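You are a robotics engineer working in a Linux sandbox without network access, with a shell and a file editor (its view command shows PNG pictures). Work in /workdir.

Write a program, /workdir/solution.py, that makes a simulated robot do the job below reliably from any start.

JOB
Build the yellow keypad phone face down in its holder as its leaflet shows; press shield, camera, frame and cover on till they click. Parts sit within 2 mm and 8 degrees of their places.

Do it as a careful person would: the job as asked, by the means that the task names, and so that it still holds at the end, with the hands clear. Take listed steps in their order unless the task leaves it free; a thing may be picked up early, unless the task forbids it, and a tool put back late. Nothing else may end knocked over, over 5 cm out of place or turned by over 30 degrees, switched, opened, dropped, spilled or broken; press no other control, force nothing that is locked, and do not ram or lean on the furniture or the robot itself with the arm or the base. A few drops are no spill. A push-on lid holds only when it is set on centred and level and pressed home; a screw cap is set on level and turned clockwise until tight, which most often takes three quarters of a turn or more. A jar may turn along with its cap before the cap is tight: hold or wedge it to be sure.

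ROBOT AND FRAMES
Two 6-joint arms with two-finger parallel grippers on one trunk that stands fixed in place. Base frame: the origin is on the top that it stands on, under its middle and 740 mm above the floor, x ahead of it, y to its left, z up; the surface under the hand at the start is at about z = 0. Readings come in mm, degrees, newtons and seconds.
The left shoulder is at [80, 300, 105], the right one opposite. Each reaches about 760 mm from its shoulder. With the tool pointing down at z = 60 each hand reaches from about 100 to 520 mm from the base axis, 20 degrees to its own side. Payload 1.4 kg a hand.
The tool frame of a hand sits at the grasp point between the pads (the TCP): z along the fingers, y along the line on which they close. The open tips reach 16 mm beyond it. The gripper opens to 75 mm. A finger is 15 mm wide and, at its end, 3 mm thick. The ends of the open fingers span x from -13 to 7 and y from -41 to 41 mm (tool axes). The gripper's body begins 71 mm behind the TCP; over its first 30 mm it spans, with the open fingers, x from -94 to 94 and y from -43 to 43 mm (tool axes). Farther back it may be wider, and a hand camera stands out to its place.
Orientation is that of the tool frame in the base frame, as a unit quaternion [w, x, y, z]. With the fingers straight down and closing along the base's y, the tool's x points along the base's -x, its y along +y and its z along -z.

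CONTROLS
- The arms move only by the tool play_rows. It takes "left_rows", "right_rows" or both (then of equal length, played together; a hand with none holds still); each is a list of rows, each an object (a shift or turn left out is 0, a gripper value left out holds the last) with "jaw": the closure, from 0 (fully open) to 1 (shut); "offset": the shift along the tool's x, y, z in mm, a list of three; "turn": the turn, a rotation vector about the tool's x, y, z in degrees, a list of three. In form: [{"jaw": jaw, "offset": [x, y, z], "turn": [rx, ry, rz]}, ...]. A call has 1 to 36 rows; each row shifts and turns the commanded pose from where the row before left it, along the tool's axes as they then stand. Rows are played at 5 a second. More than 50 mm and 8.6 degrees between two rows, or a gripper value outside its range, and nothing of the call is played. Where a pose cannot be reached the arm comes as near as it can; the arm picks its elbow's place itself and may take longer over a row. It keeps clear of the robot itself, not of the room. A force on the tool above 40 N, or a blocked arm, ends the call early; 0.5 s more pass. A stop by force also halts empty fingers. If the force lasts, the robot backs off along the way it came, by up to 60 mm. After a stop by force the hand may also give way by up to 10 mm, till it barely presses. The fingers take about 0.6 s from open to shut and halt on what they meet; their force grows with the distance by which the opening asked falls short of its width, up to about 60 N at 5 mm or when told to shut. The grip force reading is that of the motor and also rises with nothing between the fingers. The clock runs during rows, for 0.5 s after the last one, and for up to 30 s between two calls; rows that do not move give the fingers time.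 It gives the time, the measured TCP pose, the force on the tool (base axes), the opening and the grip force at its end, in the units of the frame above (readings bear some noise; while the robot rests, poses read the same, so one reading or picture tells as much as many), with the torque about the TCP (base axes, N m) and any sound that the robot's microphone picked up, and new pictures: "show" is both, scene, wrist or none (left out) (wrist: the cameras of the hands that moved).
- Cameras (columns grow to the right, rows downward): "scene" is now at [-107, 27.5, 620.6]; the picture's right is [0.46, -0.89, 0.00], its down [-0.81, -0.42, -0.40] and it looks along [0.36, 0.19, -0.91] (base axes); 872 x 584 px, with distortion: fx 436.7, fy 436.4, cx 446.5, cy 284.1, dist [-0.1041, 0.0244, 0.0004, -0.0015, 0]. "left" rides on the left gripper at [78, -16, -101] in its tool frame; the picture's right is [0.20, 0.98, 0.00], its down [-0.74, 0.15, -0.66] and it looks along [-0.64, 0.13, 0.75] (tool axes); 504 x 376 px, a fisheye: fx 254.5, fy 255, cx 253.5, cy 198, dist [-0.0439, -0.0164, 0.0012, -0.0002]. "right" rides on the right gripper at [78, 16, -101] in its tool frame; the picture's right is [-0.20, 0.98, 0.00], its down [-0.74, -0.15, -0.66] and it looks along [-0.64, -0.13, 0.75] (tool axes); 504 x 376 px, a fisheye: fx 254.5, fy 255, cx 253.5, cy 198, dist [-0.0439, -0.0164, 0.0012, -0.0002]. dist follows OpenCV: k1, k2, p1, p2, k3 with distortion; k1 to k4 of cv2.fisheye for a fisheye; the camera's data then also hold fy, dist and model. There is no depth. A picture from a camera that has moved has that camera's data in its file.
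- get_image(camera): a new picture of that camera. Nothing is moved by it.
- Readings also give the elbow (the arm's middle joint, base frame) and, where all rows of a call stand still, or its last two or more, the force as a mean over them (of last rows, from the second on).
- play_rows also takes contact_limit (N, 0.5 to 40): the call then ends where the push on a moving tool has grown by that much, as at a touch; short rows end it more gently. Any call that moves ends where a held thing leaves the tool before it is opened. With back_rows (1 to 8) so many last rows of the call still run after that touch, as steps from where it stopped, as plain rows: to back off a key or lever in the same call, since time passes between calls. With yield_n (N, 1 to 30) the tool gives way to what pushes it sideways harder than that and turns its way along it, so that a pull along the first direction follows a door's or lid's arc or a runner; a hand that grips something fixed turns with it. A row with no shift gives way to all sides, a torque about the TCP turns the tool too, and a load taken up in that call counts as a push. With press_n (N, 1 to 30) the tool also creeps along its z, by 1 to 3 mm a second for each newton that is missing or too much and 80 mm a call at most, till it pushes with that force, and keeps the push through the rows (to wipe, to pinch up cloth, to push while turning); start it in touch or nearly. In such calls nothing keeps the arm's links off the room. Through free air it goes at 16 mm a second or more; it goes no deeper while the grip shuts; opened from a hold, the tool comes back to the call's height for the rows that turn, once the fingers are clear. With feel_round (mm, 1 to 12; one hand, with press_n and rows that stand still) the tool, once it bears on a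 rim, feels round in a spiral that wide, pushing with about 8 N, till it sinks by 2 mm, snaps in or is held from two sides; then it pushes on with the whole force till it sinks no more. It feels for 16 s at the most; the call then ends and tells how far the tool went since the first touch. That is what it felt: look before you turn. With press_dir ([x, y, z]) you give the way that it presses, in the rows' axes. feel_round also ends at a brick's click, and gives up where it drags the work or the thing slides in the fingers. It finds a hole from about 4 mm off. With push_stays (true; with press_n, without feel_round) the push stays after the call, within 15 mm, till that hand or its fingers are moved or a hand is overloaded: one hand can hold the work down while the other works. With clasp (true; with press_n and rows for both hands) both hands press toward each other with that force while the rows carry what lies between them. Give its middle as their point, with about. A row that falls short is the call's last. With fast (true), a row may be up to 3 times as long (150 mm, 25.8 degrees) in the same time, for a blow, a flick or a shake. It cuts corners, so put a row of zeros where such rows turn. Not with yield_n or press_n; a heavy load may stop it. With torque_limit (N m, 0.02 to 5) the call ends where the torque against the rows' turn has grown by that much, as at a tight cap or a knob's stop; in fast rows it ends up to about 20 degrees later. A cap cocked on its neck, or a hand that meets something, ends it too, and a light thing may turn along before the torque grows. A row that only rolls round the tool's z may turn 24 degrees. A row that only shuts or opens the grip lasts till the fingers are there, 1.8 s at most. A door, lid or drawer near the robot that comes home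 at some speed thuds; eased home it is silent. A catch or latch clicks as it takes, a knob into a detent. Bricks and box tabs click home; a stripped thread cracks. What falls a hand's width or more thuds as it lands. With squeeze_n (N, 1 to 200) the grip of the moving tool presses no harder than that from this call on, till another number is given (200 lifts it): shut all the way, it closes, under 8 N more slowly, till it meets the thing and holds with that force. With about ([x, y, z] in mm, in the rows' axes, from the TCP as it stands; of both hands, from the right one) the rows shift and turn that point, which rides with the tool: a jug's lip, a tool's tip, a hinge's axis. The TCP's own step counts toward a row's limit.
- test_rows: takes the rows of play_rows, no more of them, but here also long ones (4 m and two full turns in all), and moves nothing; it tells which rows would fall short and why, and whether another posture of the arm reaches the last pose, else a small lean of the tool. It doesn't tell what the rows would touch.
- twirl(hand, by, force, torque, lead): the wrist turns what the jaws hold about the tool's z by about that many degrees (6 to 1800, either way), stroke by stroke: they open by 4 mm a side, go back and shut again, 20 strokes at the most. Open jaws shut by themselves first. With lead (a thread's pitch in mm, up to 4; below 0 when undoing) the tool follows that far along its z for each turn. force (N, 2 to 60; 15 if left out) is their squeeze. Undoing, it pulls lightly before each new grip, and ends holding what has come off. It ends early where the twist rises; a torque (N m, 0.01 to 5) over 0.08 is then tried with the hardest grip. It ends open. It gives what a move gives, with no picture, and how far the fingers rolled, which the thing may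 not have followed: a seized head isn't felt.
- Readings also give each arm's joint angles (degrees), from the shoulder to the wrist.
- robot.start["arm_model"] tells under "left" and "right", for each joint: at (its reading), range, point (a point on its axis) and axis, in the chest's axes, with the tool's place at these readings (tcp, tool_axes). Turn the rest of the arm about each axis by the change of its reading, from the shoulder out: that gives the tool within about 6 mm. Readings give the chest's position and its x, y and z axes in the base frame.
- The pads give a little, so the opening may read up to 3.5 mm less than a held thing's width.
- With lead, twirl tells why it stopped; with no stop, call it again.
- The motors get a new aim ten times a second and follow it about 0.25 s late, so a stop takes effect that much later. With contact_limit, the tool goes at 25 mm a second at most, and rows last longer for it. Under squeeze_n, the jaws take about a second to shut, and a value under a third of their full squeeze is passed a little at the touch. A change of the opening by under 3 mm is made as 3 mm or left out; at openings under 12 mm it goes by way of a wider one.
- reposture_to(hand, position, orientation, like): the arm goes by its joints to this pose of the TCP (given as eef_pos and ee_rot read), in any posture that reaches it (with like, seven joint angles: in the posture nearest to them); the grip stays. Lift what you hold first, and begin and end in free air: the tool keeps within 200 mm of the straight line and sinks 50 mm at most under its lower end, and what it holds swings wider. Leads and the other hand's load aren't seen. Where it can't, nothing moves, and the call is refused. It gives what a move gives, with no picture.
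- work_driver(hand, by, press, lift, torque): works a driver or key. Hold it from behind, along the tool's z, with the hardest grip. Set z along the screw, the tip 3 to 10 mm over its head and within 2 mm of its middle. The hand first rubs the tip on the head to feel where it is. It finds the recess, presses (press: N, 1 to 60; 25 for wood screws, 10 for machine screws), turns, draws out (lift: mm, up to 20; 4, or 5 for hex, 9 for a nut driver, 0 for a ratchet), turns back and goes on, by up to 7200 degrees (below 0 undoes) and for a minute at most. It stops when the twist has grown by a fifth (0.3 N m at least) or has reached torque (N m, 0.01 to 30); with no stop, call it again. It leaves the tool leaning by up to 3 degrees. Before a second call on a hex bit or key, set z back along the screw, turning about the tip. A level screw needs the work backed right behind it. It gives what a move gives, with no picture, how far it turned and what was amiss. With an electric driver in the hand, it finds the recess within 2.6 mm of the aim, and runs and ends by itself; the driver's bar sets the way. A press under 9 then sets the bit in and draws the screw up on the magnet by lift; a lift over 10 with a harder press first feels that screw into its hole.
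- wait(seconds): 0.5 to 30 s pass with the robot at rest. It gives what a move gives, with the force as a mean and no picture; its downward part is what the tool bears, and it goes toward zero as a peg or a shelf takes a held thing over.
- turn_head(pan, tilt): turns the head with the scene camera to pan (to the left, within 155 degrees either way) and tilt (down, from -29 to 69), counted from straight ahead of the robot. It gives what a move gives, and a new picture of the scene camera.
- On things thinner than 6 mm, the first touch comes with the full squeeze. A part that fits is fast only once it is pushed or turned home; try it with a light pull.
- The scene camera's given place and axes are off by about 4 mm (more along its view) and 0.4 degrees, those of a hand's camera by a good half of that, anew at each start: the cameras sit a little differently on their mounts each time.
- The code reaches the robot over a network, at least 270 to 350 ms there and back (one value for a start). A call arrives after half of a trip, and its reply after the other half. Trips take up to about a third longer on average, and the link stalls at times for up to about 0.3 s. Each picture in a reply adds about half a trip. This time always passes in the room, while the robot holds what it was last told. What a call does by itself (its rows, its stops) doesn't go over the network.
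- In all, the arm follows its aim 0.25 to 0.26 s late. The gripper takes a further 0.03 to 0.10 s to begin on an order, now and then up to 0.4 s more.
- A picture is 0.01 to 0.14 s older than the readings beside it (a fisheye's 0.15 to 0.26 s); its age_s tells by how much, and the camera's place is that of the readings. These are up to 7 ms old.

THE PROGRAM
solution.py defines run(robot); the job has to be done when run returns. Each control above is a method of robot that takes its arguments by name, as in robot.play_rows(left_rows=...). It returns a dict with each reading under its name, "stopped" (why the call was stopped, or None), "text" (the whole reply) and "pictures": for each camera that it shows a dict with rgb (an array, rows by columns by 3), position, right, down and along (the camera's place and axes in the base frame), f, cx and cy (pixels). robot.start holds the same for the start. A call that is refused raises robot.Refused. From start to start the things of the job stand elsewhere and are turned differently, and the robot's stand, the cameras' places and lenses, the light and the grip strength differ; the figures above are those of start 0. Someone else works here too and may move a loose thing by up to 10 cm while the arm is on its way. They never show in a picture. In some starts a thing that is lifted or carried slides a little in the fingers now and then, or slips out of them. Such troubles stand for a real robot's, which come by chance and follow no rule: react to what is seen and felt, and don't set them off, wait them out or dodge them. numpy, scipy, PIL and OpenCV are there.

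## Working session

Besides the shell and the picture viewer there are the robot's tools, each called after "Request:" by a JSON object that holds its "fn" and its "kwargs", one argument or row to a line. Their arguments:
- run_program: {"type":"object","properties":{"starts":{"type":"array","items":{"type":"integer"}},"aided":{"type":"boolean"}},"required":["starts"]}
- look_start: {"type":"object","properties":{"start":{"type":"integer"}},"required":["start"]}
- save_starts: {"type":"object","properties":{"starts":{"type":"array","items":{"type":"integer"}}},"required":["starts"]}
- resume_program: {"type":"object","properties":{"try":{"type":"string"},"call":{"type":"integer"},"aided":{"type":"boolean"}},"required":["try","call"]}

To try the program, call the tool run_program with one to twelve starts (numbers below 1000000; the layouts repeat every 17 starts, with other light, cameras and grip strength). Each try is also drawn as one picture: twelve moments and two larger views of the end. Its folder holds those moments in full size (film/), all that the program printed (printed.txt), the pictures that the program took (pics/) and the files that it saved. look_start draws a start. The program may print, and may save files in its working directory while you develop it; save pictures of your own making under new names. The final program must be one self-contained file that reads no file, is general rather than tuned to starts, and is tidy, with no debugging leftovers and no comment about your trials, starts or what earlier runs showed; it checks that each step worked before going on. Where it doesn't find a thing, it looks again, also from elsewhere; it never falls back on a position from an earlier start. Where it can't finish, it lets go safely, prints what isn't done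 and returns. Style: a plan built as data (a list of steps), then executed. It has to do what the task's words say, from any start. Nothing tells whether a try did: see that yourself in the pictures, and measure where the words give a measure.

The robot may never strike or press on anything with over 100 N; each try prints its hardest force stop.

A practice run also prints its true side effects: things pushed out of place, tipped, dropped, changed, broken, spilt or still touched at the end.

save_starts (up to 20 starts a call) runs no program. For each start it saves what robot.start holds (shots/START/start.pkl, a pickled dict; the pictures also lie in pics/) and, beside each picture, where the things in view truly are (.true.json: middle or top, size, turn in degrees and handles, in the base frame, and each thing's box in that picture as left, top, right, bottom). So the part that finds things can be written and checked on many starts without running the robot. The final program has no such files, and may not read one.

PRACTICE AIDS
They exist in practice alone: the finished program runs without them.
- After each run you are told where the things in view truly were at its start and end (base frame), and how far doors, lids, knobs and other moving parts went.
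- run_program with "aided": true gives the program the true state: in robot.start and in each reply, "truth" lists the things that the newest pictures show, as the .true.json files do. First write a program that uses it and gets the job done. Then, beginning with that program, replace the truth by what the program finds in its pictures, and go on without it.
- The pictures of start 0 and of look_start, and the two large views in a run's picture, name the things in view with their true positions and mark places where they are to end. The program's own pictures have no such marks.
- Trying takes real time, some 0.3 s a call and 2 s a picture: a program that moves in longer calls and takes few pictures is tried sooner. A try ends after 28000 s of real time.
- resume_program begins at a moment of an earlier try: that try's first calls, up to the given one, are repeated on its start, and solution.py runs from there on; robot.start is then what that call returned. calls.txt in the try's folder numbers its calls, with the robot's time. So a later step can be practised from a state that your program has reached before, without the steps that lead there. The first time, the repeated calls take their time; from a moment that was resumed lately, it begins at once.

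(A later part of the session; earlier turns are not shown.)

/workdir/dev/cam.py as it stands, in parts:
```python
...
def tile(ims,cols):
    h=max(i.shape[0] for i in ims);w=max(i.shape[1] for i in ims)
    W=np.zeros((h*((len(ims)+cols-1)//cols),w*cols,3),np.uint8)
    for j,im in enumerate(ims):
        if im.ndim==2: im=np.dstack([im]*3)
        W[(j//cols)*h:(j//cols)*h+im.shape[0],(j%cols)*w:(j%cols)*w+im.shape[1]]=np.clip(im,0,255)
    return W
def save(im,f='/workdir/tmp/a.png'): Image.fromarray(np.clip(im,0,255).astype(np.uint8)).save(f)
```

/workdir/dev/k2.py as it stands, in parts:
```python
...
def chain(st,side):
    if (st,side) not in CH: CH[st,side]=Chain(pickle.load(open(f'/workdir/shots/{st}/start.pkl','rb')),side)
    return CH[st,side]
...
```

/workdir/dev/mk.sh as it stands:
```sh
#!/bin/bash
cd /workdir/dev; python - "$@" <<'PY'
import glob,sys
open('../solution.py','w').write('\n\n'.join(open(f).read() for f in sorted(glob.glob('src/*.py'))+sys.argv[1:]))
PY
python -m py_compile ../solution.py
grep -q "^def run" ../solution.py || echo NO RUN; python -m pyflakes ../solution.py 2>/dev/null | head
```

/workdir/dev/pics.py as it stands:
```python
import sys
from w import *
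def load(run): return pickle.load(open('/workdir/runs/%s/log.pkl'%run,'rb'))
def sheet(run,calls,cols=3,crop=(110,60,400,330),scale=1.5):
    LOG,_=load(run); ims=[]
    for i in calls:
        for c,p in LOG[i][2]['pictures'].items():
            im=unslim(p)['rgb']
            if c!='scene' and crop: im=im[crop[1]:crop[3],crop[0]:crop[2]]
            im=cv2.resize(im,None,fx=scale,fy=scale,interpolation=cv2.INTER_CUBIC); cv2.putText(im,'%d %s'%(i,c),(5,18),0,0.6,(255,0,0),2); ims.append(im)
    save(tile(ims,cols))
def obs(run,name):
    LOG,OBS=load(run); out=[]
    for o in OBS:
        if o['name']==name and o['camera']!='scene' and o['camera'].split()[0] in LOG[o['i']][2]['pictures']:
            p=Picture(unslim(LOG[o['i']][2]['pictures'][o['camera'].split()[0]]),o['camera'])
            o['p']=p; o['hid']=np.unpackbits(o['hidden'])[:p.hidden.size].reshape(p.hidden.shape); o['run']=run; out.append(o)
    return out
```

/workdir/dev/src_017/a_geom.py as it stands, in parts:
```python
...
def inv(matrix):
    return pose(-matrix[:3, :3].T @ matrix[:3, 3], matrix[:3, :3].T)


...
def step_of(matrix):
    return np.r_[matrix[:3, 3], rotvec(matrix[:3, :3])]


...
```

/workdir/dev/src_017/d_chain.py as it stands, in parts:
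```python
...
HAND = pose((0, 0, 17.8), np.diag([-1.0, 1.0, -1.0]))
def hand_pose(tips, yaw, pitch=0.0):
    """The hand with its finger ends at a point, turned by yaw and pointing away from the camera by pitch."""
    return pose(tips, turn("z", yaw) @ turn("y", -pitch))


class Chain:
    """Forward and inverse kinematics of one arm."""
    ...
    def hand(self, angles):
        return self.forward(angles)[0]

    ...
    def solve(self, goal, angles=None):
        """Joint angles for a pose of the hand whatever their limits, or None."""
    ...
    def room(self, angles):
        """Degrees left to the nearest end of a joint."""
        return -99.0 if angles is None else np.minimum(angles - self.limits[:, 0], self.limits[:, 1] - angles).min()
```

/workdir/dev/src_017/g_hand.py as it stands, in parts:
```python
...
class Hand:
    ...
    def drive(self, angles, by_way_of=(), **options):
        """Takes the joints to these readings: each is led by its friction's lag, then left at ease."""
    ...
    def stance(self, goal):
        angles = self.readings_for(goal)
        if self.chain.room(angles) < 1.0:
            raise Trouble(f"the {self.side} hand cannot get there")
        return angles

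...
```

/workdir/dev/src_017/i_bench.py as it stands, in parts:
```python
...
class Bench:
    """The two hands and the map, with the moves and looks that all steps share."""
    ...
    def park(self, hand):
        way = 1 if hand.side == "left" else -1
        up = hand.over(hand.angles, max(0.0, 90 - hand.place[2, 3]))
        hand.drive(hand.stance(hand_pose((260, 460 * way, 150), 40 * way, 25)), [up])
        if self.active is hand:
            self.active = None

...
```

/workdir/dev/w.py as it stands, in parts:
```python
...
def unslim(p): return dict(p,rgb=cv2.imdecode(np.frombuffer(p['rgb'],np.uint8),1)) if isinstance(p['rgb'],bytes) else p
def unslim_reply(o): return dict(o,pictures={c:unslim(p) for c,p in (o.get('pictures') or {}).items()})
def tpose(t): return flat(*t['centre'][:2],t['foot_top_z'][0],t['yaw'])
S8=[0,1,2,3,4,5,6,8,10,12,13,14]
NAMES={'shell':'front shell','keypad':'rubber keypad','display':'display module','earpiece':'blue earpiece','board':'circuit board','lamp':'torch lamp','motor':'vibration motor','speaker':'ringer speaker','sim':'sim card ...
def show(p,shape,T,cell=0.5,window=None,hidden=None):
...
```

```bash
cd /workdir/dev; cat > s1.py <<'E'
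from w import *
import sys
ims=[]
for s in map(int,sys.argv[1:]):
    L,st,T=pickle.load(open(f'/workdir/runs/008_start{s}/log.pkl','rb'))
    for n in('display module','shield can','torch lamp'):
        e=[l for l in L if l['tag']==n]
        for l in e[:3][::2]:
            im=unslim(l['o']['pictures'][l['side']])['rgb'][40:340,80:430].copy()
            cv2.putText(im,'%d %s'%(s,n),(5,18),0,0.6,(255,0,0),2); ims.append(im)
        for k in range(2-len(e[:3][::2])): ims.append(np.zeros((300,350,3),np.uint8))
save(tile(ims,6))
E
python s1.py 1 2 4 8
```

```text
(no output)
```

View /workdir/tmp/a.png

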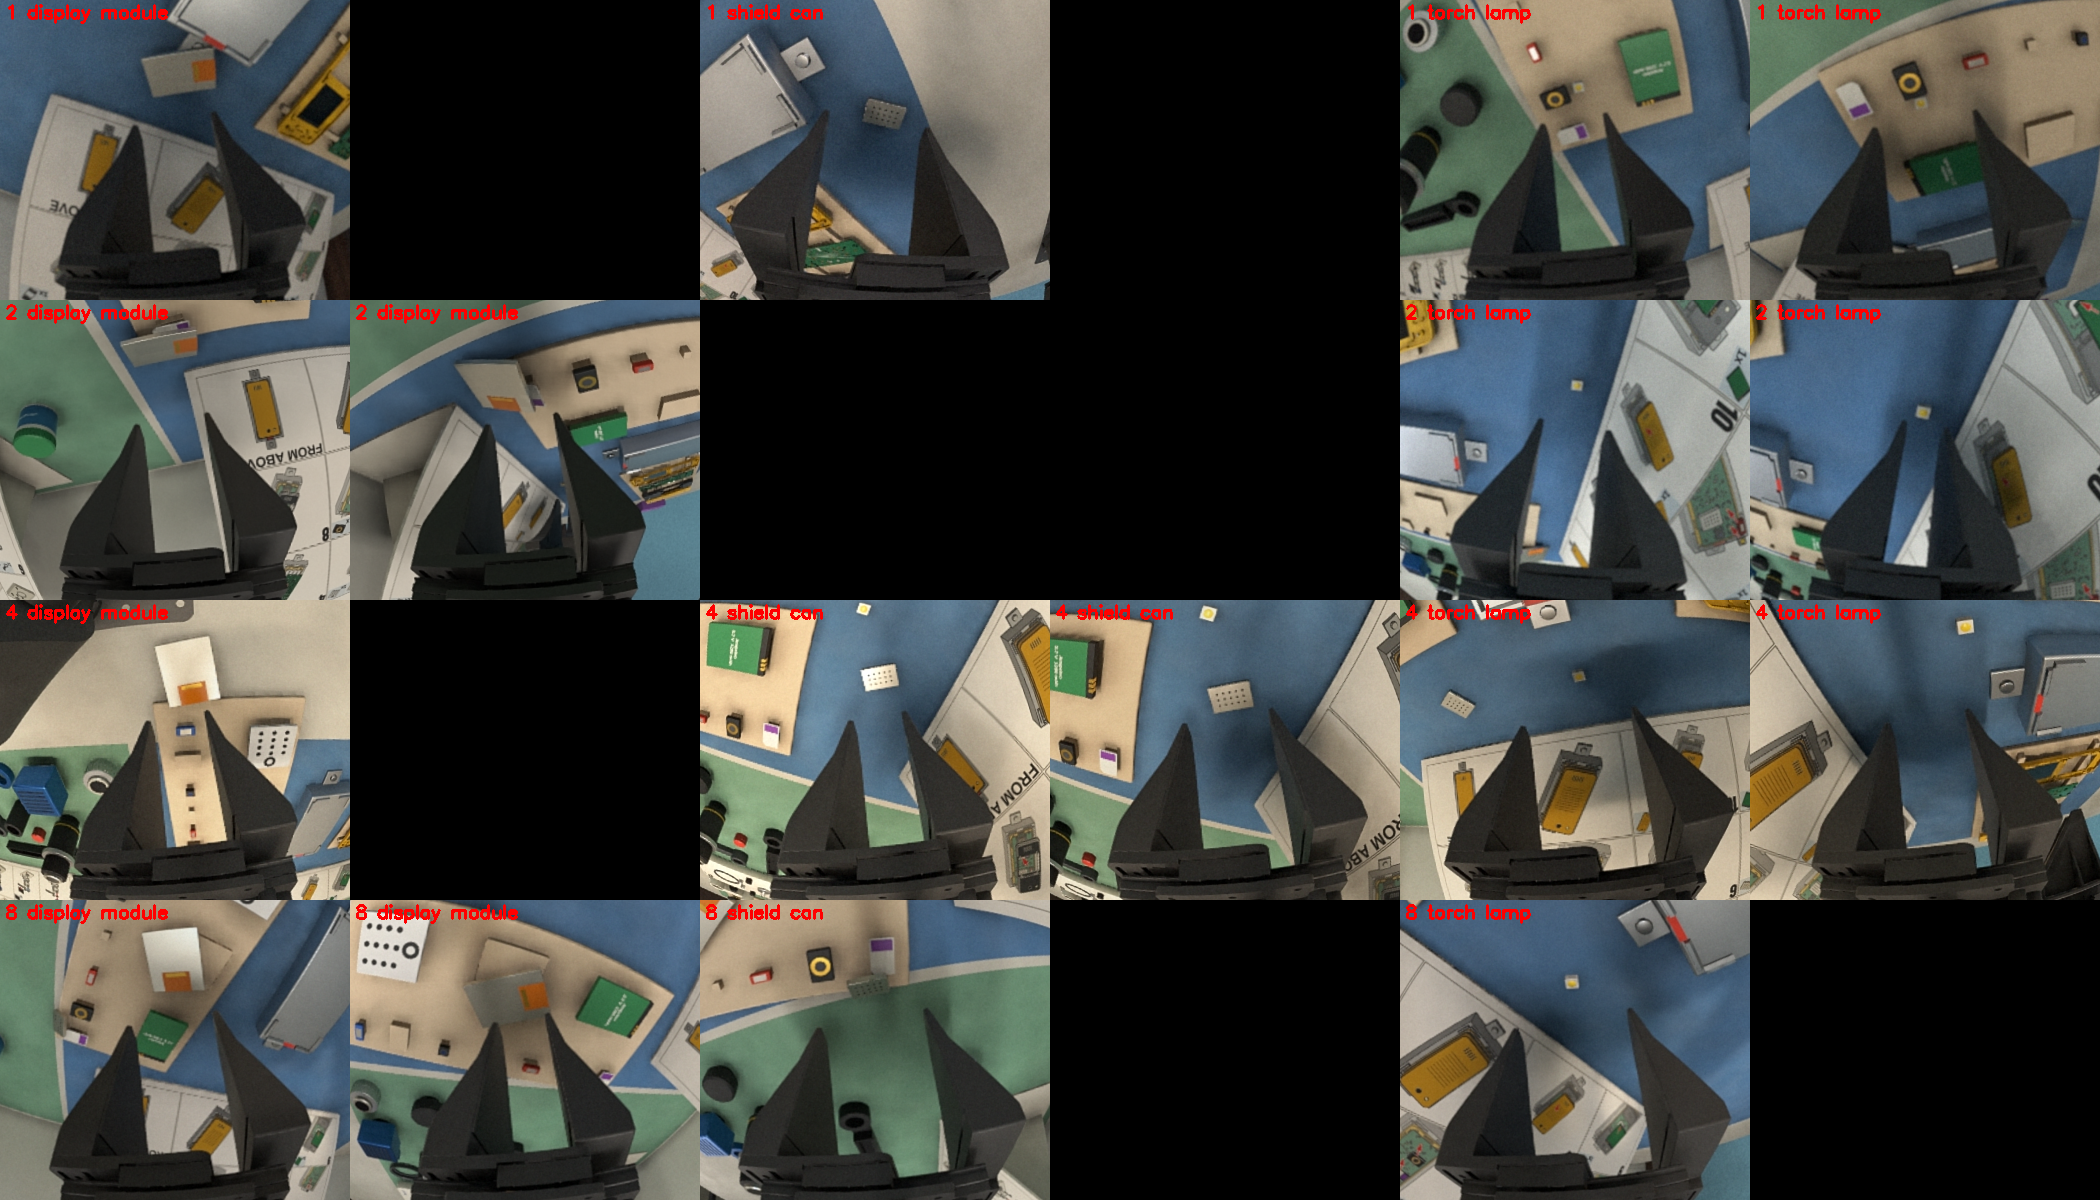

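```bash
cd /workdir; grep -v -i warn dev/b1.log | grep -v "return (low" | cut -c1-400; grep -n "left the tool" runs/01*/lines.txt | cut -c1-160; cat dev/bundle.py dev/tu.py dev/par.py
```

```text
172 {'display': 3, 'camera': 4, 'speaker': 1, 'shield': 4, 'cover': 3, 'frame': 4, 'sim': 3, 'keypad': 2, 'battery': 3, 'motor': 2, 'shell': 3, 'earpiece': 4, 'board': 2}
0 75s holder 0.81 shell 0.70 earpiece 0.77 display 0.78 keypad 0.83 board 0.60 camera 0.71 shield 0.79 motor 0.64 sim 0.63 speaker 0.81 cover 0.66 frame 0.64 battery 0.77 small rack 0.80 battery@r 0.81 earpiece@r 0.80 keypad@r 0.88 camera@r 0.88 motor@r 0.83 sim@r 0.89 speaker@r 0.90 housing rack 0.85 shell@r 0.76 board@r 0.72 frame@r 0.72 cover@r 0.74
1 79s holder 0.83 shell 0.74 earpiece 0.83 display 0.83 keypad 0.90 board 0.70 camera 0.79 shield 0.88 motor 0.77 sim 0.73 speaker 0.90 cover 0.79 frame 0.69 battery 0.80 small rack 0.81 battery@r 0.83 earpiece@r 0.87 keypad@r 0.91 camera@r 0.91 motor@r 0.85 sim@r 0.90 speaker@r 0.91 housing rack 0.85 shell@r 0.79 board@r 0.76 frame@r 0.73 cover@r 0.75
runs/015_start9/lines.txt:106:<run_path>.Trouble: the right arm stopped short: stopped in row 10 (right hand): the held thing left the tool; the commanded pose 
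runs/017_start12/lines.txt:55:[37] TROUBLE the right arm stopped short: stopped in row 6 (right hand): the held thing left the tool; the commanded pose is now t
runs/017_start9/lines.txt:218:[117] TROUBLE the left arm stopped short: stopped in row 5 (left hand): the held thing left the tool; the commanded pose is now th
# photometric bundle: all looks' geometry + seats + slots, things tied by contact
from tune import *
import multiprocessing as mp, collections
SNAP=('camera','shield','frame','cover'); rng=np.random.default_rng(int(sys.argv[2]) if len(sys.argv)>2 else 0)
def pictures(runs):
    holder,racks=[],[]
    for r in runs:
        LOG,OBS=load(r); L=open('/workdir/runs/%s/lines.txt'%r).read().split('\n'); by=collections.defaultdict(list)
        for o in OBS: by[o['i']].append(o)
        ev=[(int(l[1:l.index(']')]),l.split()[1],l.split()[2]) for l in L if ' RESULT ' in l or ' PRESSED ' in l and 'True' in l]
        def entry(i,root,group):
            os_=[o for o in by[i] if o['camera']!='scene' and root_of(W_(o['snap']),o['name'])==root]
            if not os_: return
            o=os_[-1]; side=o['camera'].split()[0]; w=W_(o['snap'])
            if side not in LOG[i][2]['pictures']: return
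            T={t['name']:t for t in LOG[i][2].get('truth') or []}; things=[n for n in PARTS if n in w.parents and root_of(w,n)==root]
            for n in things:
                t=T.get(NAMES[n])
                if t and (t['tilt']>(1 if n in('motor','earpiece') else 0) or abs(wrap(t['yaw']-T['front shell']['yaw'],PARTS[n].same))>2 if root=='holder' and 'front shell' in T else t['tilt']>0): return
            pressed={n for k,e,n in ev if e=='PRESSED' and k<=i}
            return dict(run=r,i=i,pic=LOG[i][2]['pictures'][side],camera=o['camera'],hidden=o['hidden'],snap=o['snap'],root=root,T=o['root'] if o['name']!=root else o['fit'][0],things=things,pressed=pressed,group=group)
        for k,e,n in ev:
            if e=='RESULT':
                g=[entry(i,'holder',(r,k)) for i in(k-3,k-2,k-1)]
                if all(g): holder.append((n,g))
        for i in by:
            for root in('small rack','housing rack'):
                e=entry(i,root,(r,root))
                if e and any(o['name']==root for o in by[i]) and not any(p in('left','right') and n in PARTS for n,p in e['snap'][0].items()) and inv(e['T'])[2,3]>135: racks.append(e)
    return holder,racks
holder,racks=pictures([r for r in sorted(os.listdir('/workdir/runs')) if int(r[:3])>=16 and r not in('017_start12','016_start13')])
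PICS=[]; cnt=collections.Counter()
for k in rng.permutation(len(holder)):
    n,g=holder[k]
    if cnt[n]<(4 if n in('shield','frame','earpiece','camera') else 2 if n in('keypad','board','motor') else 3): cnt[n]+=1; PICS+=g
for root,c in(('small rack',40),('housing rack',18)):
    R=[e for e in racks if e['root']==root]; PICS+=[R[k] for k in rng.permutation(len(R))[:c]]
print(len(PICS),dict(cnt),flush=True)
THINGS=list(LOOKS); FN={}; IDX={}; sig=[]
def var(key,s):
    if key not in IDX: IDX[key]=np.arange(len(sig),len(sig)+len(s)); sig.extend(s)
    return IDX[key]
for n in THINGS:
    fn,P=params(n); FN[n]=(fn,P,[k for k,p in enumerate(P) if p['kind']=='geo']); var(('look',n),[0.4]*len(FN[n][2]))
for n,p in PARTS.items(): var(('seat',n),[.15,.15,.08] if n!='shell' else [.05,.05,.02]); var(('slot',n),[.5,.5,.01]); var(('proud',n),[.4])
for k,e in enumerate(PICS):
    var(('cam',k),[3,3,3,1,1,1])
    for n in e['things']:
        p=PARTS[n]; s=p.play*.7 if e['root']=='holder' else .15; half=max(p.size[:2])/2; up=n in SNAP and n not in e['pressed'] and e['root']=='holder'
        var(('at',e['group'],n),[s,s,.15 if up else .03]+[np.degrees((.15 if up else .03)/half)]*2+[np.degrees(s/half)])
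X=np.zeros(len(sig)); sig=np.array(sig); PROUD={'camera':1.0,'shield':1.0,'frame':1.2,'cover':1.2}
def look(n,d=0):
    fn,P,geo=FN[n]; x=np.zeros(len(P)); x[geo]=X[IDX['look',n]]+d; return build(fn,P,x)
def local(e,n):
    p=PARTS[n]; spin=np.round(yaw_of(e['snap'][1][n])/p.same)*p.same; deps=[]
    if e['root']=='holder':
        at=np.array(p.seat,float)+X[IDX['seat',n]]; deps.append((IDX['seat',n],np.eye(6)[:,:3]))
        if n in SNAP and n not in e['pressed']: at[2]+=PROUD[n]+X[IDX['proud',n]][0]; deps.append((IDX['proud',n],np.eye(6)[:,2:3]))
    else: at=np.r_[p.slot,RACK_TOP]+X[IDX['slot',n]]; deps.append((IDX['slot',n],np.eye(6)[:,:3]))
    i=IDX['at',e['group'],n]; T=flat(*at,spin)@nudge(X[i]); return T,[(j,adjoint(flat(0,0,0,-spin))@m) for j,m in deps]+[(i,np.eye(6))]
def work(job):
    k,full=job; e=PICS[k]; p=Picture(unslim(e['pic']),e['camera']); hid=np.unpackbits(e['hidden'])[:p.hidden.size].reshape(p.hidden.shape)
    w=W_((e['snap'][0],dict(e['snap'][1]))); p.hidden|=p.outline(carry(inv(w.places[e['camera']]),PALM)); T={e['root']:e['T']@nudge(X[IDX['cam',k]])}; D={e['root']:[(IDX['cam',k],np.eye(6))]}
    for n in e['things']:
        L,deps=local(e,n); w.places[n]=L; h=w.parents[n]; T[n]=T[h]@L; D[n]=[(j,adjoint(inv(L))@m) for j,m in D[h]]+deps
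    def covers(n):
        s=Shape(LOOKS[n]); m=p.outline(carry(T[n],np.r_[s.points,s.points*(1,1,0)])); return grow(m,1).astype(np.uint8)
    C={n:covers(n) for n in e['things']}; out=[]
    for n in [e['root']]+e['things']:
        later=[m for m in e['things'] if m!=n and (n in stack_of(w,m) or e['root']=='holder' and m in('board','frame','battery','cover') and list(PARTS).index(m)>list(PARTS).index(n) if n in PARTS else m!=n)]
        h=hid.copy()
        for m in later: h|=C[m]
        shape=Shape(LOOKS[n]); o=dict(T=T[n],p=p)
        (lo,hi),_=geometry(o,shape)
        if (hi-lo)[:2].min()<4 or n in C and (C[n]&~(h|p.hidden)).sum()<0.3*C[n].sum()+30: continue
        sh=sheet_of(o,shape); eye=inv(T[n])[:3,3]; back=None if n==e['root'] else sh.paint(Shape(assemble(w,e['root'],n)),eye,inv(T[n])@T[e['root']])
        seen,drawn,use,valid,_=sh.compare(p,T[n],h,sh.paint(shape,eye),back); image,_=sh.sample(p,T[n],h)
        soft=max(.5,SOFT*np.linalg.norm(carry(T[n],(*(sh.origin+sh.size*sh.cell/2),sh.level)))/p.focal[0]/sh.cell); ag=agreement(seen,drawn)
        wt=np.sqrt(use*(0.05+np.clip(ag,0,1)**2)); m=wt>0; wt=wt[m][:,None]; pw=(drawn**2).sum(-1)*use
        if m.sum()<50: continue
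        def dr(s,place=None): return (contrast(dress(sh.paint(s,eye,place),back,image,valid,sh.cell,soft)[0],valid)[m]*wt).ravel()
        r=max(np.abs(shape.high[:2])); st=max(.25,.6*sh.cell); ps=[st,st,1.5*st]+[np.degrees(1.2*st/r)]*3
        J=[(dr(shape,nudge(np.eye(6)[j]*ps[j]))-dr(shape,nudge(-np.eye(6)[j]*ps[j])))/(2*ps[j]) for j in range(6)]
        idx=np.concatenate([j for j,_ in D[n]]); M=np.hstack([mm for _,mm in D[n]])
        if full and len(PERT[n]):
            J+=[(dr(a)-dr(b))/.6 for a,b in PERT[n]]; idx=np.r_[idx,IDX['look',n]]; M=np.block([[M,np.zeros((6,len(PERT[n])))],[np.zeros((len(PERT[n]),M.shape[1])),np.eye(len(PERT[n]))]])
        J=np.array(J,float); out.append((idx,M.T@(J@J.T)@M*TRUST,M.T@(J@((seen-drawn)[m]*wt).ravel())*TRUST,n,e['root'],(ag*pw).sum()/pw.sum()))
    return out
for it,full in enumerate([0,0]+[1]*int(sys.argv[1])+[0]):
    t0=time.time()
    for n in THINGS: LOOKS[n]=look(n)
    PERT={n:[[Shape(look(n,s*.3*np.eye(len(FN[n][2]))[j])) for s in(1,-1)] for j in range(len(FN[n][2]))] for n in THINGS} if full else {}
    with mp.Pool(2) as pool: R=[r for rs in pool.map(work,[(k,full) for k in range(len(PICS))],1) for r in rs]
    H=np.diag(1/sig**2); g=-X/sig**2; ms=collections.defaultdict(list)
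    for idx,h,b,n,root,m in R: H[np.ix_(idx,idx)]+=h; g[idx]+=b; ms[n+('' if root=='holder' or n==root else '@r')].append(m)
    free=np.ones(len(X),bool)
    if not full:
        for n in THINGS: free[IDX['look',n]]=False
    X[free]+=np.clip(1.15*np.linalg.solve(H[np.ix_(free,free)],g[free]),-.6,.6)
    print(it,'%ds'%(time.time()-t0),' '.join('%s %.2f'%(n,np.mean(v)) for n,v in ms.items()),flush=True)
for n,p in PARTS.items(): print(n,'seat',np.array(p.seat)+X[IDX['seat',n]],'slot',np.array(p.slot)+X[IDX['slot',n]][:2],'proud %.2f'%(PROUD[n]+X[IDX['proud',n]][0]) if n in SNAP else '')
lines=open(SRC).read().split('\n'); ed=[]
for n in THINGS:
    _,Q=params(n); fn,P,geo=FN[n]; ch=[]
    for j,d in zip(geo,X[IDX['look',n]]):
        nd=Q[j]['nodes'][0]; v=values(P[j],d)[0]; ed.append((nd.lineno-1,nd.col_offset,nd.end_col_offset,str(round(v,1))))
        if abs(d)>.2: ch.append('%s>%.1f'%(P[j]['v0'][0],v))
    print(n,' '.join(ch))
for l,a,c,t in sorted(ed,reverse=True): lines[l]=lines[l][:a]+t+lines[l][c:]
open('/workdir/dev/e_things_bundle.py','w').write('\n'.join(lines))
# offline: re-fit logged observations, view them
from pics import *
import sys
G=globals()
def db(name,parents=None,n=None,seed=0,f=None):
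    v=pickle.load(open('/workdir/dev/db/%s.pkl'%name,'rb'))
    v=[o for o in v if (parents is None or kind(o) in parents) and (f is None or f(o))]
    if n and len(v)>n: v=[v[i] for i in sorted(np.random.default_rng(seed).choice(len(v),n,replace=False))]
    return v
def kind(o):
    p=o['snap'][0][o['name']]
    return 'hand' if p in('left','right') else 'table' if p is None else 'rack' if 'rack' in p else 'seat'
class W_:
    def __init__(s,snap): s.parents,s.places=snap
    def children(s,n): return [c for c,p in s.parents.items() if p==n]
def prep(o):
    if 'p' in o: return o
    p=o['p']=Picture(unslim(o['pic']),o['camera']); o['hid']=np.unpackbits(o['hidden'])[:p.hidden.size].reshape(p.hidden.shape)
    w=o['w']=W_(o['snap']); p.hidden|=p.outline(carry(inv(w.places[o['camera']]),PALM))
    o['T']=o['fit'][0]; root=root_of(w,o['name'])
    if o['without']:
        c=Shape(assemble(w,o['without'])); T=o['T']@w.places[o['without']]
        o['hid']=o['hid']|p.outline(carry(T,[(x,y,z) for x in(c.low[0]-1,c.high[0]+1) for y in(c.low[1]-1,c.high[1]+1) for z in(0,c.high[2])]))
    o['back']=None if root==o['name'] else (Shape(assemble(w,root,o['name'])),o['root'])
    return o
def geometry(o,shape):
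    eye=inv(o['T'])[:3,3]; low,high=np.maximum(shape.low,eye-1.7*eye[2]),np.minimum(shape.high,eye+1.7*eye[2])
    pixel=np.linalg.norm(eye-np.clip(eye*(1,1,0),low+(high-low)/4,high-(high-low)/4))/o['p'].focal[0]
    return (low,high),max(0.7*pixel,np.sqrt(np.prod((high-low)[:2])/60000))
def refit(o,sig=(1,1,.3,.3,.3,2),guess=None,rounds=9):
    prep(o); shape=Shape(assemble(o['w'],o['name'],o['without'])); win,cell=geometry(o,shape)
    f=fit(o['p'],shape,o['fit'][0] if guess is None else guess,doubt_of(*sig),cell,o['T'],o['hid'],win,o['back'],rounds); o['T']=f.place; return f
def view(o,cell=None,rim=6):
    prep(o); shape=Shape(assemble(o['w'],o['name'],o['without'])); win,c=geometry(o,shape); T=o['T']; eye=inv(T)[:3,3]
    sh=Sheet(shape.low-rim,shape.high+rim,shape.level,c); im,val=sh.sample(o['p'],T,o['hid'])
    d=np.linalg.norm(T[:3,3]); m,_=dress(sh.paint(shape,eye),o['back'] and sh.paint(o['back'][0],eye,inv(T)@o['back'][1]),im,val,c,max(.5,SOFT*d/o['p'].focal[0]/c))
    k=min(2.2,235/np.percentile(im,99)); out=np.hstack([(im*(0.6+0.4*val[...,None]))[::-1],m[::-1]])*k
    n=np.round((shape.high-shape.low+2*rim)[:2]/(cell or c)).astype(int)
    return cv2.resize(np.clip(out,0,255).astype(np.uint8),(2*n[0],n[1]),interpolation=cv2.INTER_CUBIC)
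# parallax check: parts re-fitted with z/tilt tied to their host in the same picture
import os; os.environ['OMP_NUM_THREADS']=os.environ['OPENBLAS_NUM_THREADS']='1'
from tu import *
import collections
cv2.setNumThreads(1)
def index(name): return {(o['run'],o['i']):o for o in db(name)}
def host_obs(o,host):
    w=W_(o['snap']); T=o['fit'][0]@inv(w.places[o['name']]) if host!=root_of(w,o['name']) else o['root']
    h=dict(o,name=host,without=o['name'],fit=(T,None,0,0)); h.pop('p',None); return h
def run(name,k,n=40,skip=('017_start12','017_start7','016_start13')):
    part=PARTS[name]; rows=[]
    for o in db(name,[k],n,f=lambda o:o['fit'][2]>0.55 and o['fit'][3]>0.7 and int(o['run'][:3])>=14 and o['run'] not in skip):
        host=o['snap'][0][name]; h=host_obs(o,host); fh=refit(h,(1,1,1,.3,.3,.3)); 
        if fh.match<0.55: continue
        seat=flat(*part.slot,RACK_TOP) if k=='rack' else flat(*part.seat,np.round(yaw_of(o['snap'][1][name])/part.same)*part.same)
        prep(o); g=h['T']@seat; o['T']=g; o['back']=(o['back'][0],h['T']@inv(h['fit'][0])@o['back'][1])
        f=refit(o,(1.5,1.5,.01,.01,.01,3),guess=g); d=(inv(h['T'])@f.place)[:3,3]-seat[:3,3]; eye=inv(h['T'])[:3,3]-seat[:3,3]
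        if f.match>0.6 and np.abs(d).max()<2.2: rows.append((o['run']+'%d'%(o['i']//14 if k=='seat' else 0),d[:2],-eye[:2]/eye[2],f.match))
    if len(rows)<4: return
    D=np.array([r[1] for r in rows]); S=np.array([r[2] for r in rows]); runs=sorted({r[0] for r in rows}); A=np.zeros((2*len(rows),3+2*len(runs)))
    for i,r in enumerate(rows):
        for c in(0,1): A[2*i+c,0]=S[i,c]; A[2*i+c,1+c]=1; A[2*i+c,3+2*runs.index(r[0])+c]=1
    H=A.T@A/.15**2+np.diag([1e-2]*3+[1/.3**2]*2*len(runs)); x=np.linalg.solve(H,A.T@D.ravel()/.15**2); C=np.linalg.inv(H)
    print('%-9s %s n=%d dz %.2f+-%.2f dx %.2f dy %.2f+-%.2f | raw mean %s sd %s | resid %.2f slope %s'%(name,k,len(rows),x[0],C[0,0]**.5,x[1],x[2],C[2,2]**.5,D.mean(0),D.std(0),np.std(D.ravel()-A@x),S.mean(0)),flush=True)
if __name__=='__main__':
    for name in sys.argv[2:] or PARTS: run(name,sys.argv[1])
```

```bash
cd /workdir/dev; cat > r1.py <<'E'
from w import *
st=unslim_reply(pickle.load(open('/workdir/runs/008_start10/log.pkl','rb'))[1])
c=Chain(st,'left'); print(c.limits, c.points, c.axes, c.rest)
for r in (70,90,110,130,150,180,220,300,380,420,460,500,540,580,600):
    ok=[p for p in range(-45,61,5) if c.room(c.solve(hand_pose((60+r*np.cos(.3),300-r*np.sin(.3),2),-17,p)))>2.5]
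    print(r,ok[:1],ok[-1:])
print(st.keys()); print(st['text'])
E
python r1.py
```

```text
[[-148.  173.]
 [ -88.  118.]
 [   2.  175.]
 [ -88.   88.]
 [   2.  178.]
 [-118.  118.]] [[ 60.1 299.8  64. ]
 [ 80.1 299.6 104.9]
 [193.1 298.6 343.5]
 [445.2 296.5 352.2]
 [483.3 296.1 277.5]
 [443.2 296.2 242.9]] [[ 0.    0.   -1.  ]
 [ 0.01  1.    0.  ]
 [ 0.01  1.    0.  ]
 [ 0.01  1.    0.  ]
 [ 1.   -0.01 -0.02]
 [ 0.02  0.01  1.  ]] [ 0.49 25.34 76.46 79.24 89.59  0.66]
70 [-45] [30]
90 [-45] [30]
110 [-45] [35]
130 [-45] [40]
150 [-45] [45]
180 [-45] [50]
220 [-35] [50]
300 [-25] [60]
380 [-10] [60]
420 [-5] [60]
460 [0] [60]
500 [10] [60]
540 [20] [60]
580 [25] [60]
600 [30] [60]
dict_keys(['stopped', 'text', 'time', 'left_eef_pos', 'left_ee_rot', 'left_contact_force', 'left_wrist_torque', 'left_width', 'left_grasp_force', 'left_joint angles', 'left_elbow', 'right_eef_pos', 'right_ee_rot', 'right_contact_force', 'right_wrist_torque', 'right_width', 'right_grasp_force', 'right_joint angles', 'right_elbow', 'chest position', 'chest axes', 'head pan, tilt', 'truth', 'arm_model', 'pictures'])
time: 0.0
left_eef_pos: [396.8, 295.3, 112.9]
left_ee_rot: [-0.009, -0.002, 1.0, -0.004]
left_contact_force: [-1.0, 0.2, -1.3]
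left_wrist_torque: [-0.03, -0.02, 0.01]
left_width: 75.0
left_grasp_force: 0.1
left_joint angles: [0.5, 25.3, 0.0, 76.5, 79.2, 89.6, 0.7]
left_elbow: [192.9, 298.9, 344.0]
right_eef_pos: [396.7, -295.3, 119.8]
right_ee_rot: [-0.016, 0.0, 1.0, 0.005]
right_contact_force: [0.9, 0.8, -0.2]
right_wrist_torque: [0.04, -0.01, 0.01]
right_width: 75.0
right_grasp_force: 0.1
right_joint angles: [0.4, 26.3, 0.0, 73.7, 81.9, 89.4, 0.4]
right_elbow: [196.9, -299.3, 342.0]
chest position: [0.1, -0.2, 104.9]
chest axes: [[1.0, 0.0, 0.0], [0.0, 1.0, 0.0], [0.0, 0.0, 1.0]]
head pan, tilt: [17.6, 51.6]
```

```bash
cd /workdir/runs; for s in 008_start*; do echo $s: $(grep -v real $s/printed.txt | tr '\n' ';' | cut -c1-300); done; grep -h -o '"text.*' 00[2-7]*/calls.txt | head -3; grep -n "test_rows" -A1 008_start10/calls.txt | head -20 | cut -c1-250; grep -rh "itself\|clear of" */printed.txt */lines.txt | cut -c1-300 | head
```

```text
008_start0: skip park;skip park;skip park;blocked survey right;skip park;skip park;skip torch lamp;skip park;blocked square camera left;skip up;skip park;blocked vibration motor right;blocked ringer speaker right;blocked sim card right;skip up;skip park;blocked green battery left;
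008_start1: skip park;skip park;skip park;blocked survey right;skip park;blocked holder left;blocked holder left;blocked shield can left;skip park;skip up;skip park;blocked display module left;skip park;blocked holder right;
008_start10: skip park;skip park;skip park;blocked survey right;skip park;blocked display module left;skip park;skip park;blocked rubber keypad left;blocked blue earpiece left;blocked square camera left;skip park;skip up;skip park;blocked green battery left;
008_start12: skip park;skip park;skip park;blocked survey right;skip park;blocked front shell left;no way holder;blocked holder left;skip park;
008_start13: skip park;skip park;skip park;blocked survey right;skip park;blocked torch lamp left;skip park;skip park;blocked square camera left;blocked vibration motor left;blocked ringer speaker left;blocked sim card left;blocked green battery left;
008_start14: skip park;skip park;skip park;blocked survey right;skip park;blocked front shell left;no way holder;blocked holder left;skip display module;skip display module;skip park;
008_start2: skip park;skip park;skip park;blocked survey right;skip park;skip up;blocked shield can left;skip up;blocked shield can left;skip up;skip park;skip up;skip park;blocked square camera left;skip park;blocked vibration motor right;skip up;skip park;blocked ringer speaker left;blocked sim card left;bloc
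008_start3: skip park;skip park;skip park;blocked survey right;skip park;skip park;blocked front shell right;no way holder;skip up;skip park;blocked holder left;skip up;skip park;blocked display module right;
008_start4: skip park;skip park;skip park;blocked survey right;skip park;blocked holder left;blocked holder left;skip up;skip park;skip up;skip up;skip up;blocked display module right;blocked holder right;blocked holder right;
008_start5: skip park;skip park;skip park;blocked survey right;skip park;blocked front shell left;no way holder;blocked holder left;skip park;blocked torch lamp right;
008_start6: skip park;skip park;skip park;blocked survey right;skip park;skip up;skip park;blocked front shell right;no way holder;skip up;skip park;blocked holder left;skip up;skip park;blocked torch lamp right;blocked torch lamp right;
008_start8: skip park;skip park;skip park;blocked survey right;skip park;blocked front shell left;no way holder;blocked holder left;skip park;skip torch lamp;skip shield can;
3:3 3.9 s test_rows
4-4 6.3 s play_rows
5:5 6.9 s test_rows
6-6 9.4 s play_rows
7:7 9.9 s test_rows
8-8 12.4 s play_rows
9:9 13.0 s test_rows
10-10 15.4 s play_rows
11:11 16.0 s test_rows
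12-12 18.4 s play_rows
13:13 19.0 s test_rows
14-14 21.5 s play_rows
15:15 22.0 s test_rows
16-16 24.5 s play_rows
17:17 25.0 s test_rows
18:18 25.4 s test_rows
19-19 30.3 s play_rows
20:20 30.9 s test_rows
21-21 32.3 s play_rows
22:22 32.7 s test_rows
```

```bash
cd /workdir/dev; python s1.py 10 5 6 14; cp /workdir/tmp/a.png /workdir/tmp/b.png; python - <<'E'
from w import *
ims=[]
for s in (10,14):
    L,st,T=pickle.load(open(f'/workdir/runs/008_start{s}/log.pkl','rb'))
    ims+=[unslim(l['o']['pictures']['scene'])['rgb'] for l in L if l['tag']=='scene']
save(tile(ims,2))
E
```

```text
(no output)
```

View /workdir/tmp/b.png

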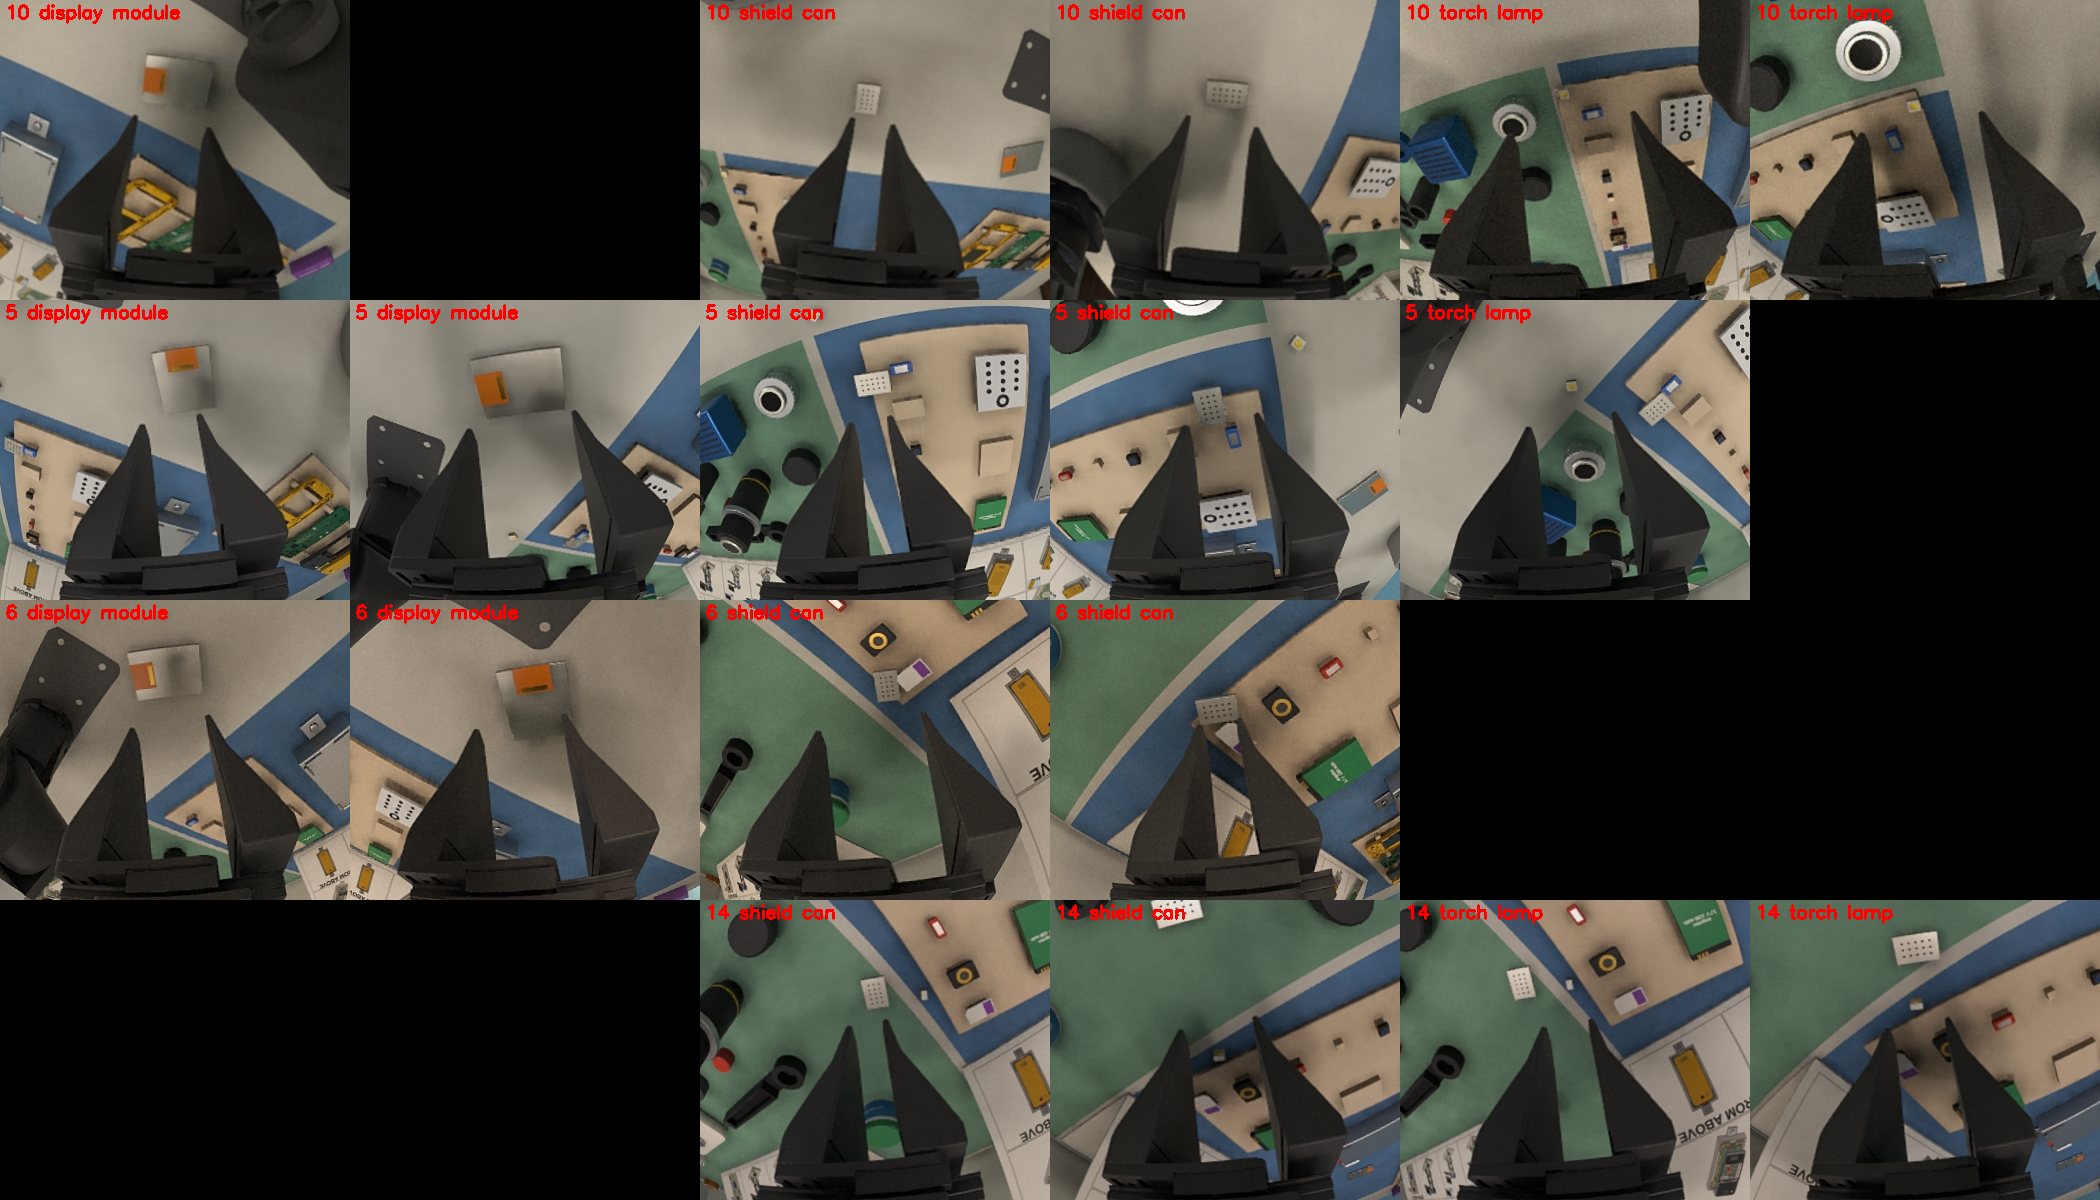

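View /workdir/tmp/a.png

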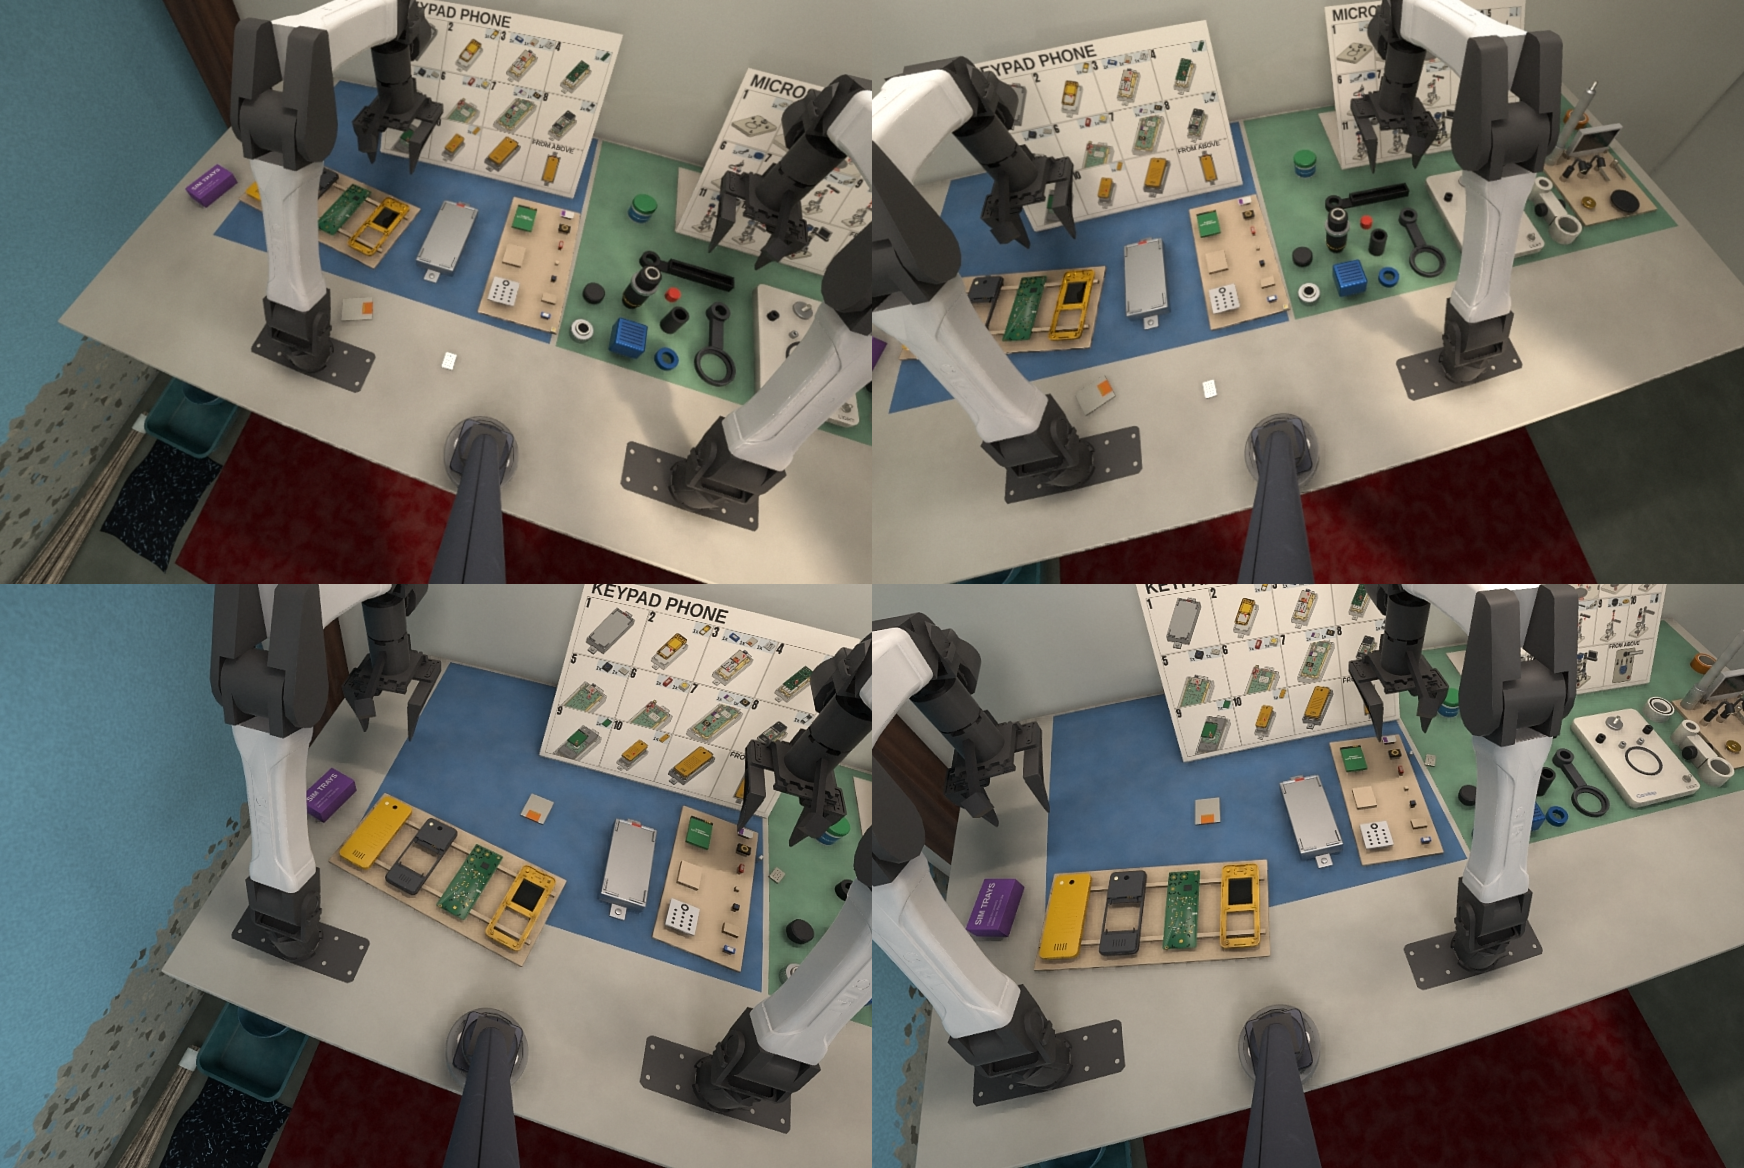

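```bash
cd /workdir/dev; cat > x_self.py <<'E'
def experiment(robot):
    B=Bench(robot); h=B.hands[0]; B.park(B.hands[1]); h.drive(h.stance(hand_pose((300,200,60),-20,0)),opening=54); out=[]; rng=np.random.default_rng(int(robot.start['left_eef_pos'][0]*10))
    while len(out)<330:
        r=rng.uniform(75,210); b=rng.uniform(-90,20); yaw=b+rng.uniform(-115,115); pitch=rng.uniform(-35,35); z=rng.choice([1,1,30,60,110])
        T=hand_pose((60+r*np.cos(np.radians(b)),300+r*np.sin(np.radians(b)),z),yaw,pitch); q=h.chain.solve(T)
        if h.chain.room(q)<3: continue
        rows=[]; here=h.command
        for s in np.arange(1,7)/6:
            there=h.chain.hand(h.aim+s*(q-h.aim)); there[2,3]=max(there[2,3],z); there=there@inv(HAND); st=step_of(inv(here)@there); rows.append({'offset':st[:3].tolist(),'turn':st[3:].tolist()}); here=there
        t=robot.test_rows(left_rows=rows)['text']; out.append((T,q,t))
    pickle.dump(out,open('self.pkl','wb'))
E
./mk.sh x_dev.py x_self.py
```

```text
(no output)
```

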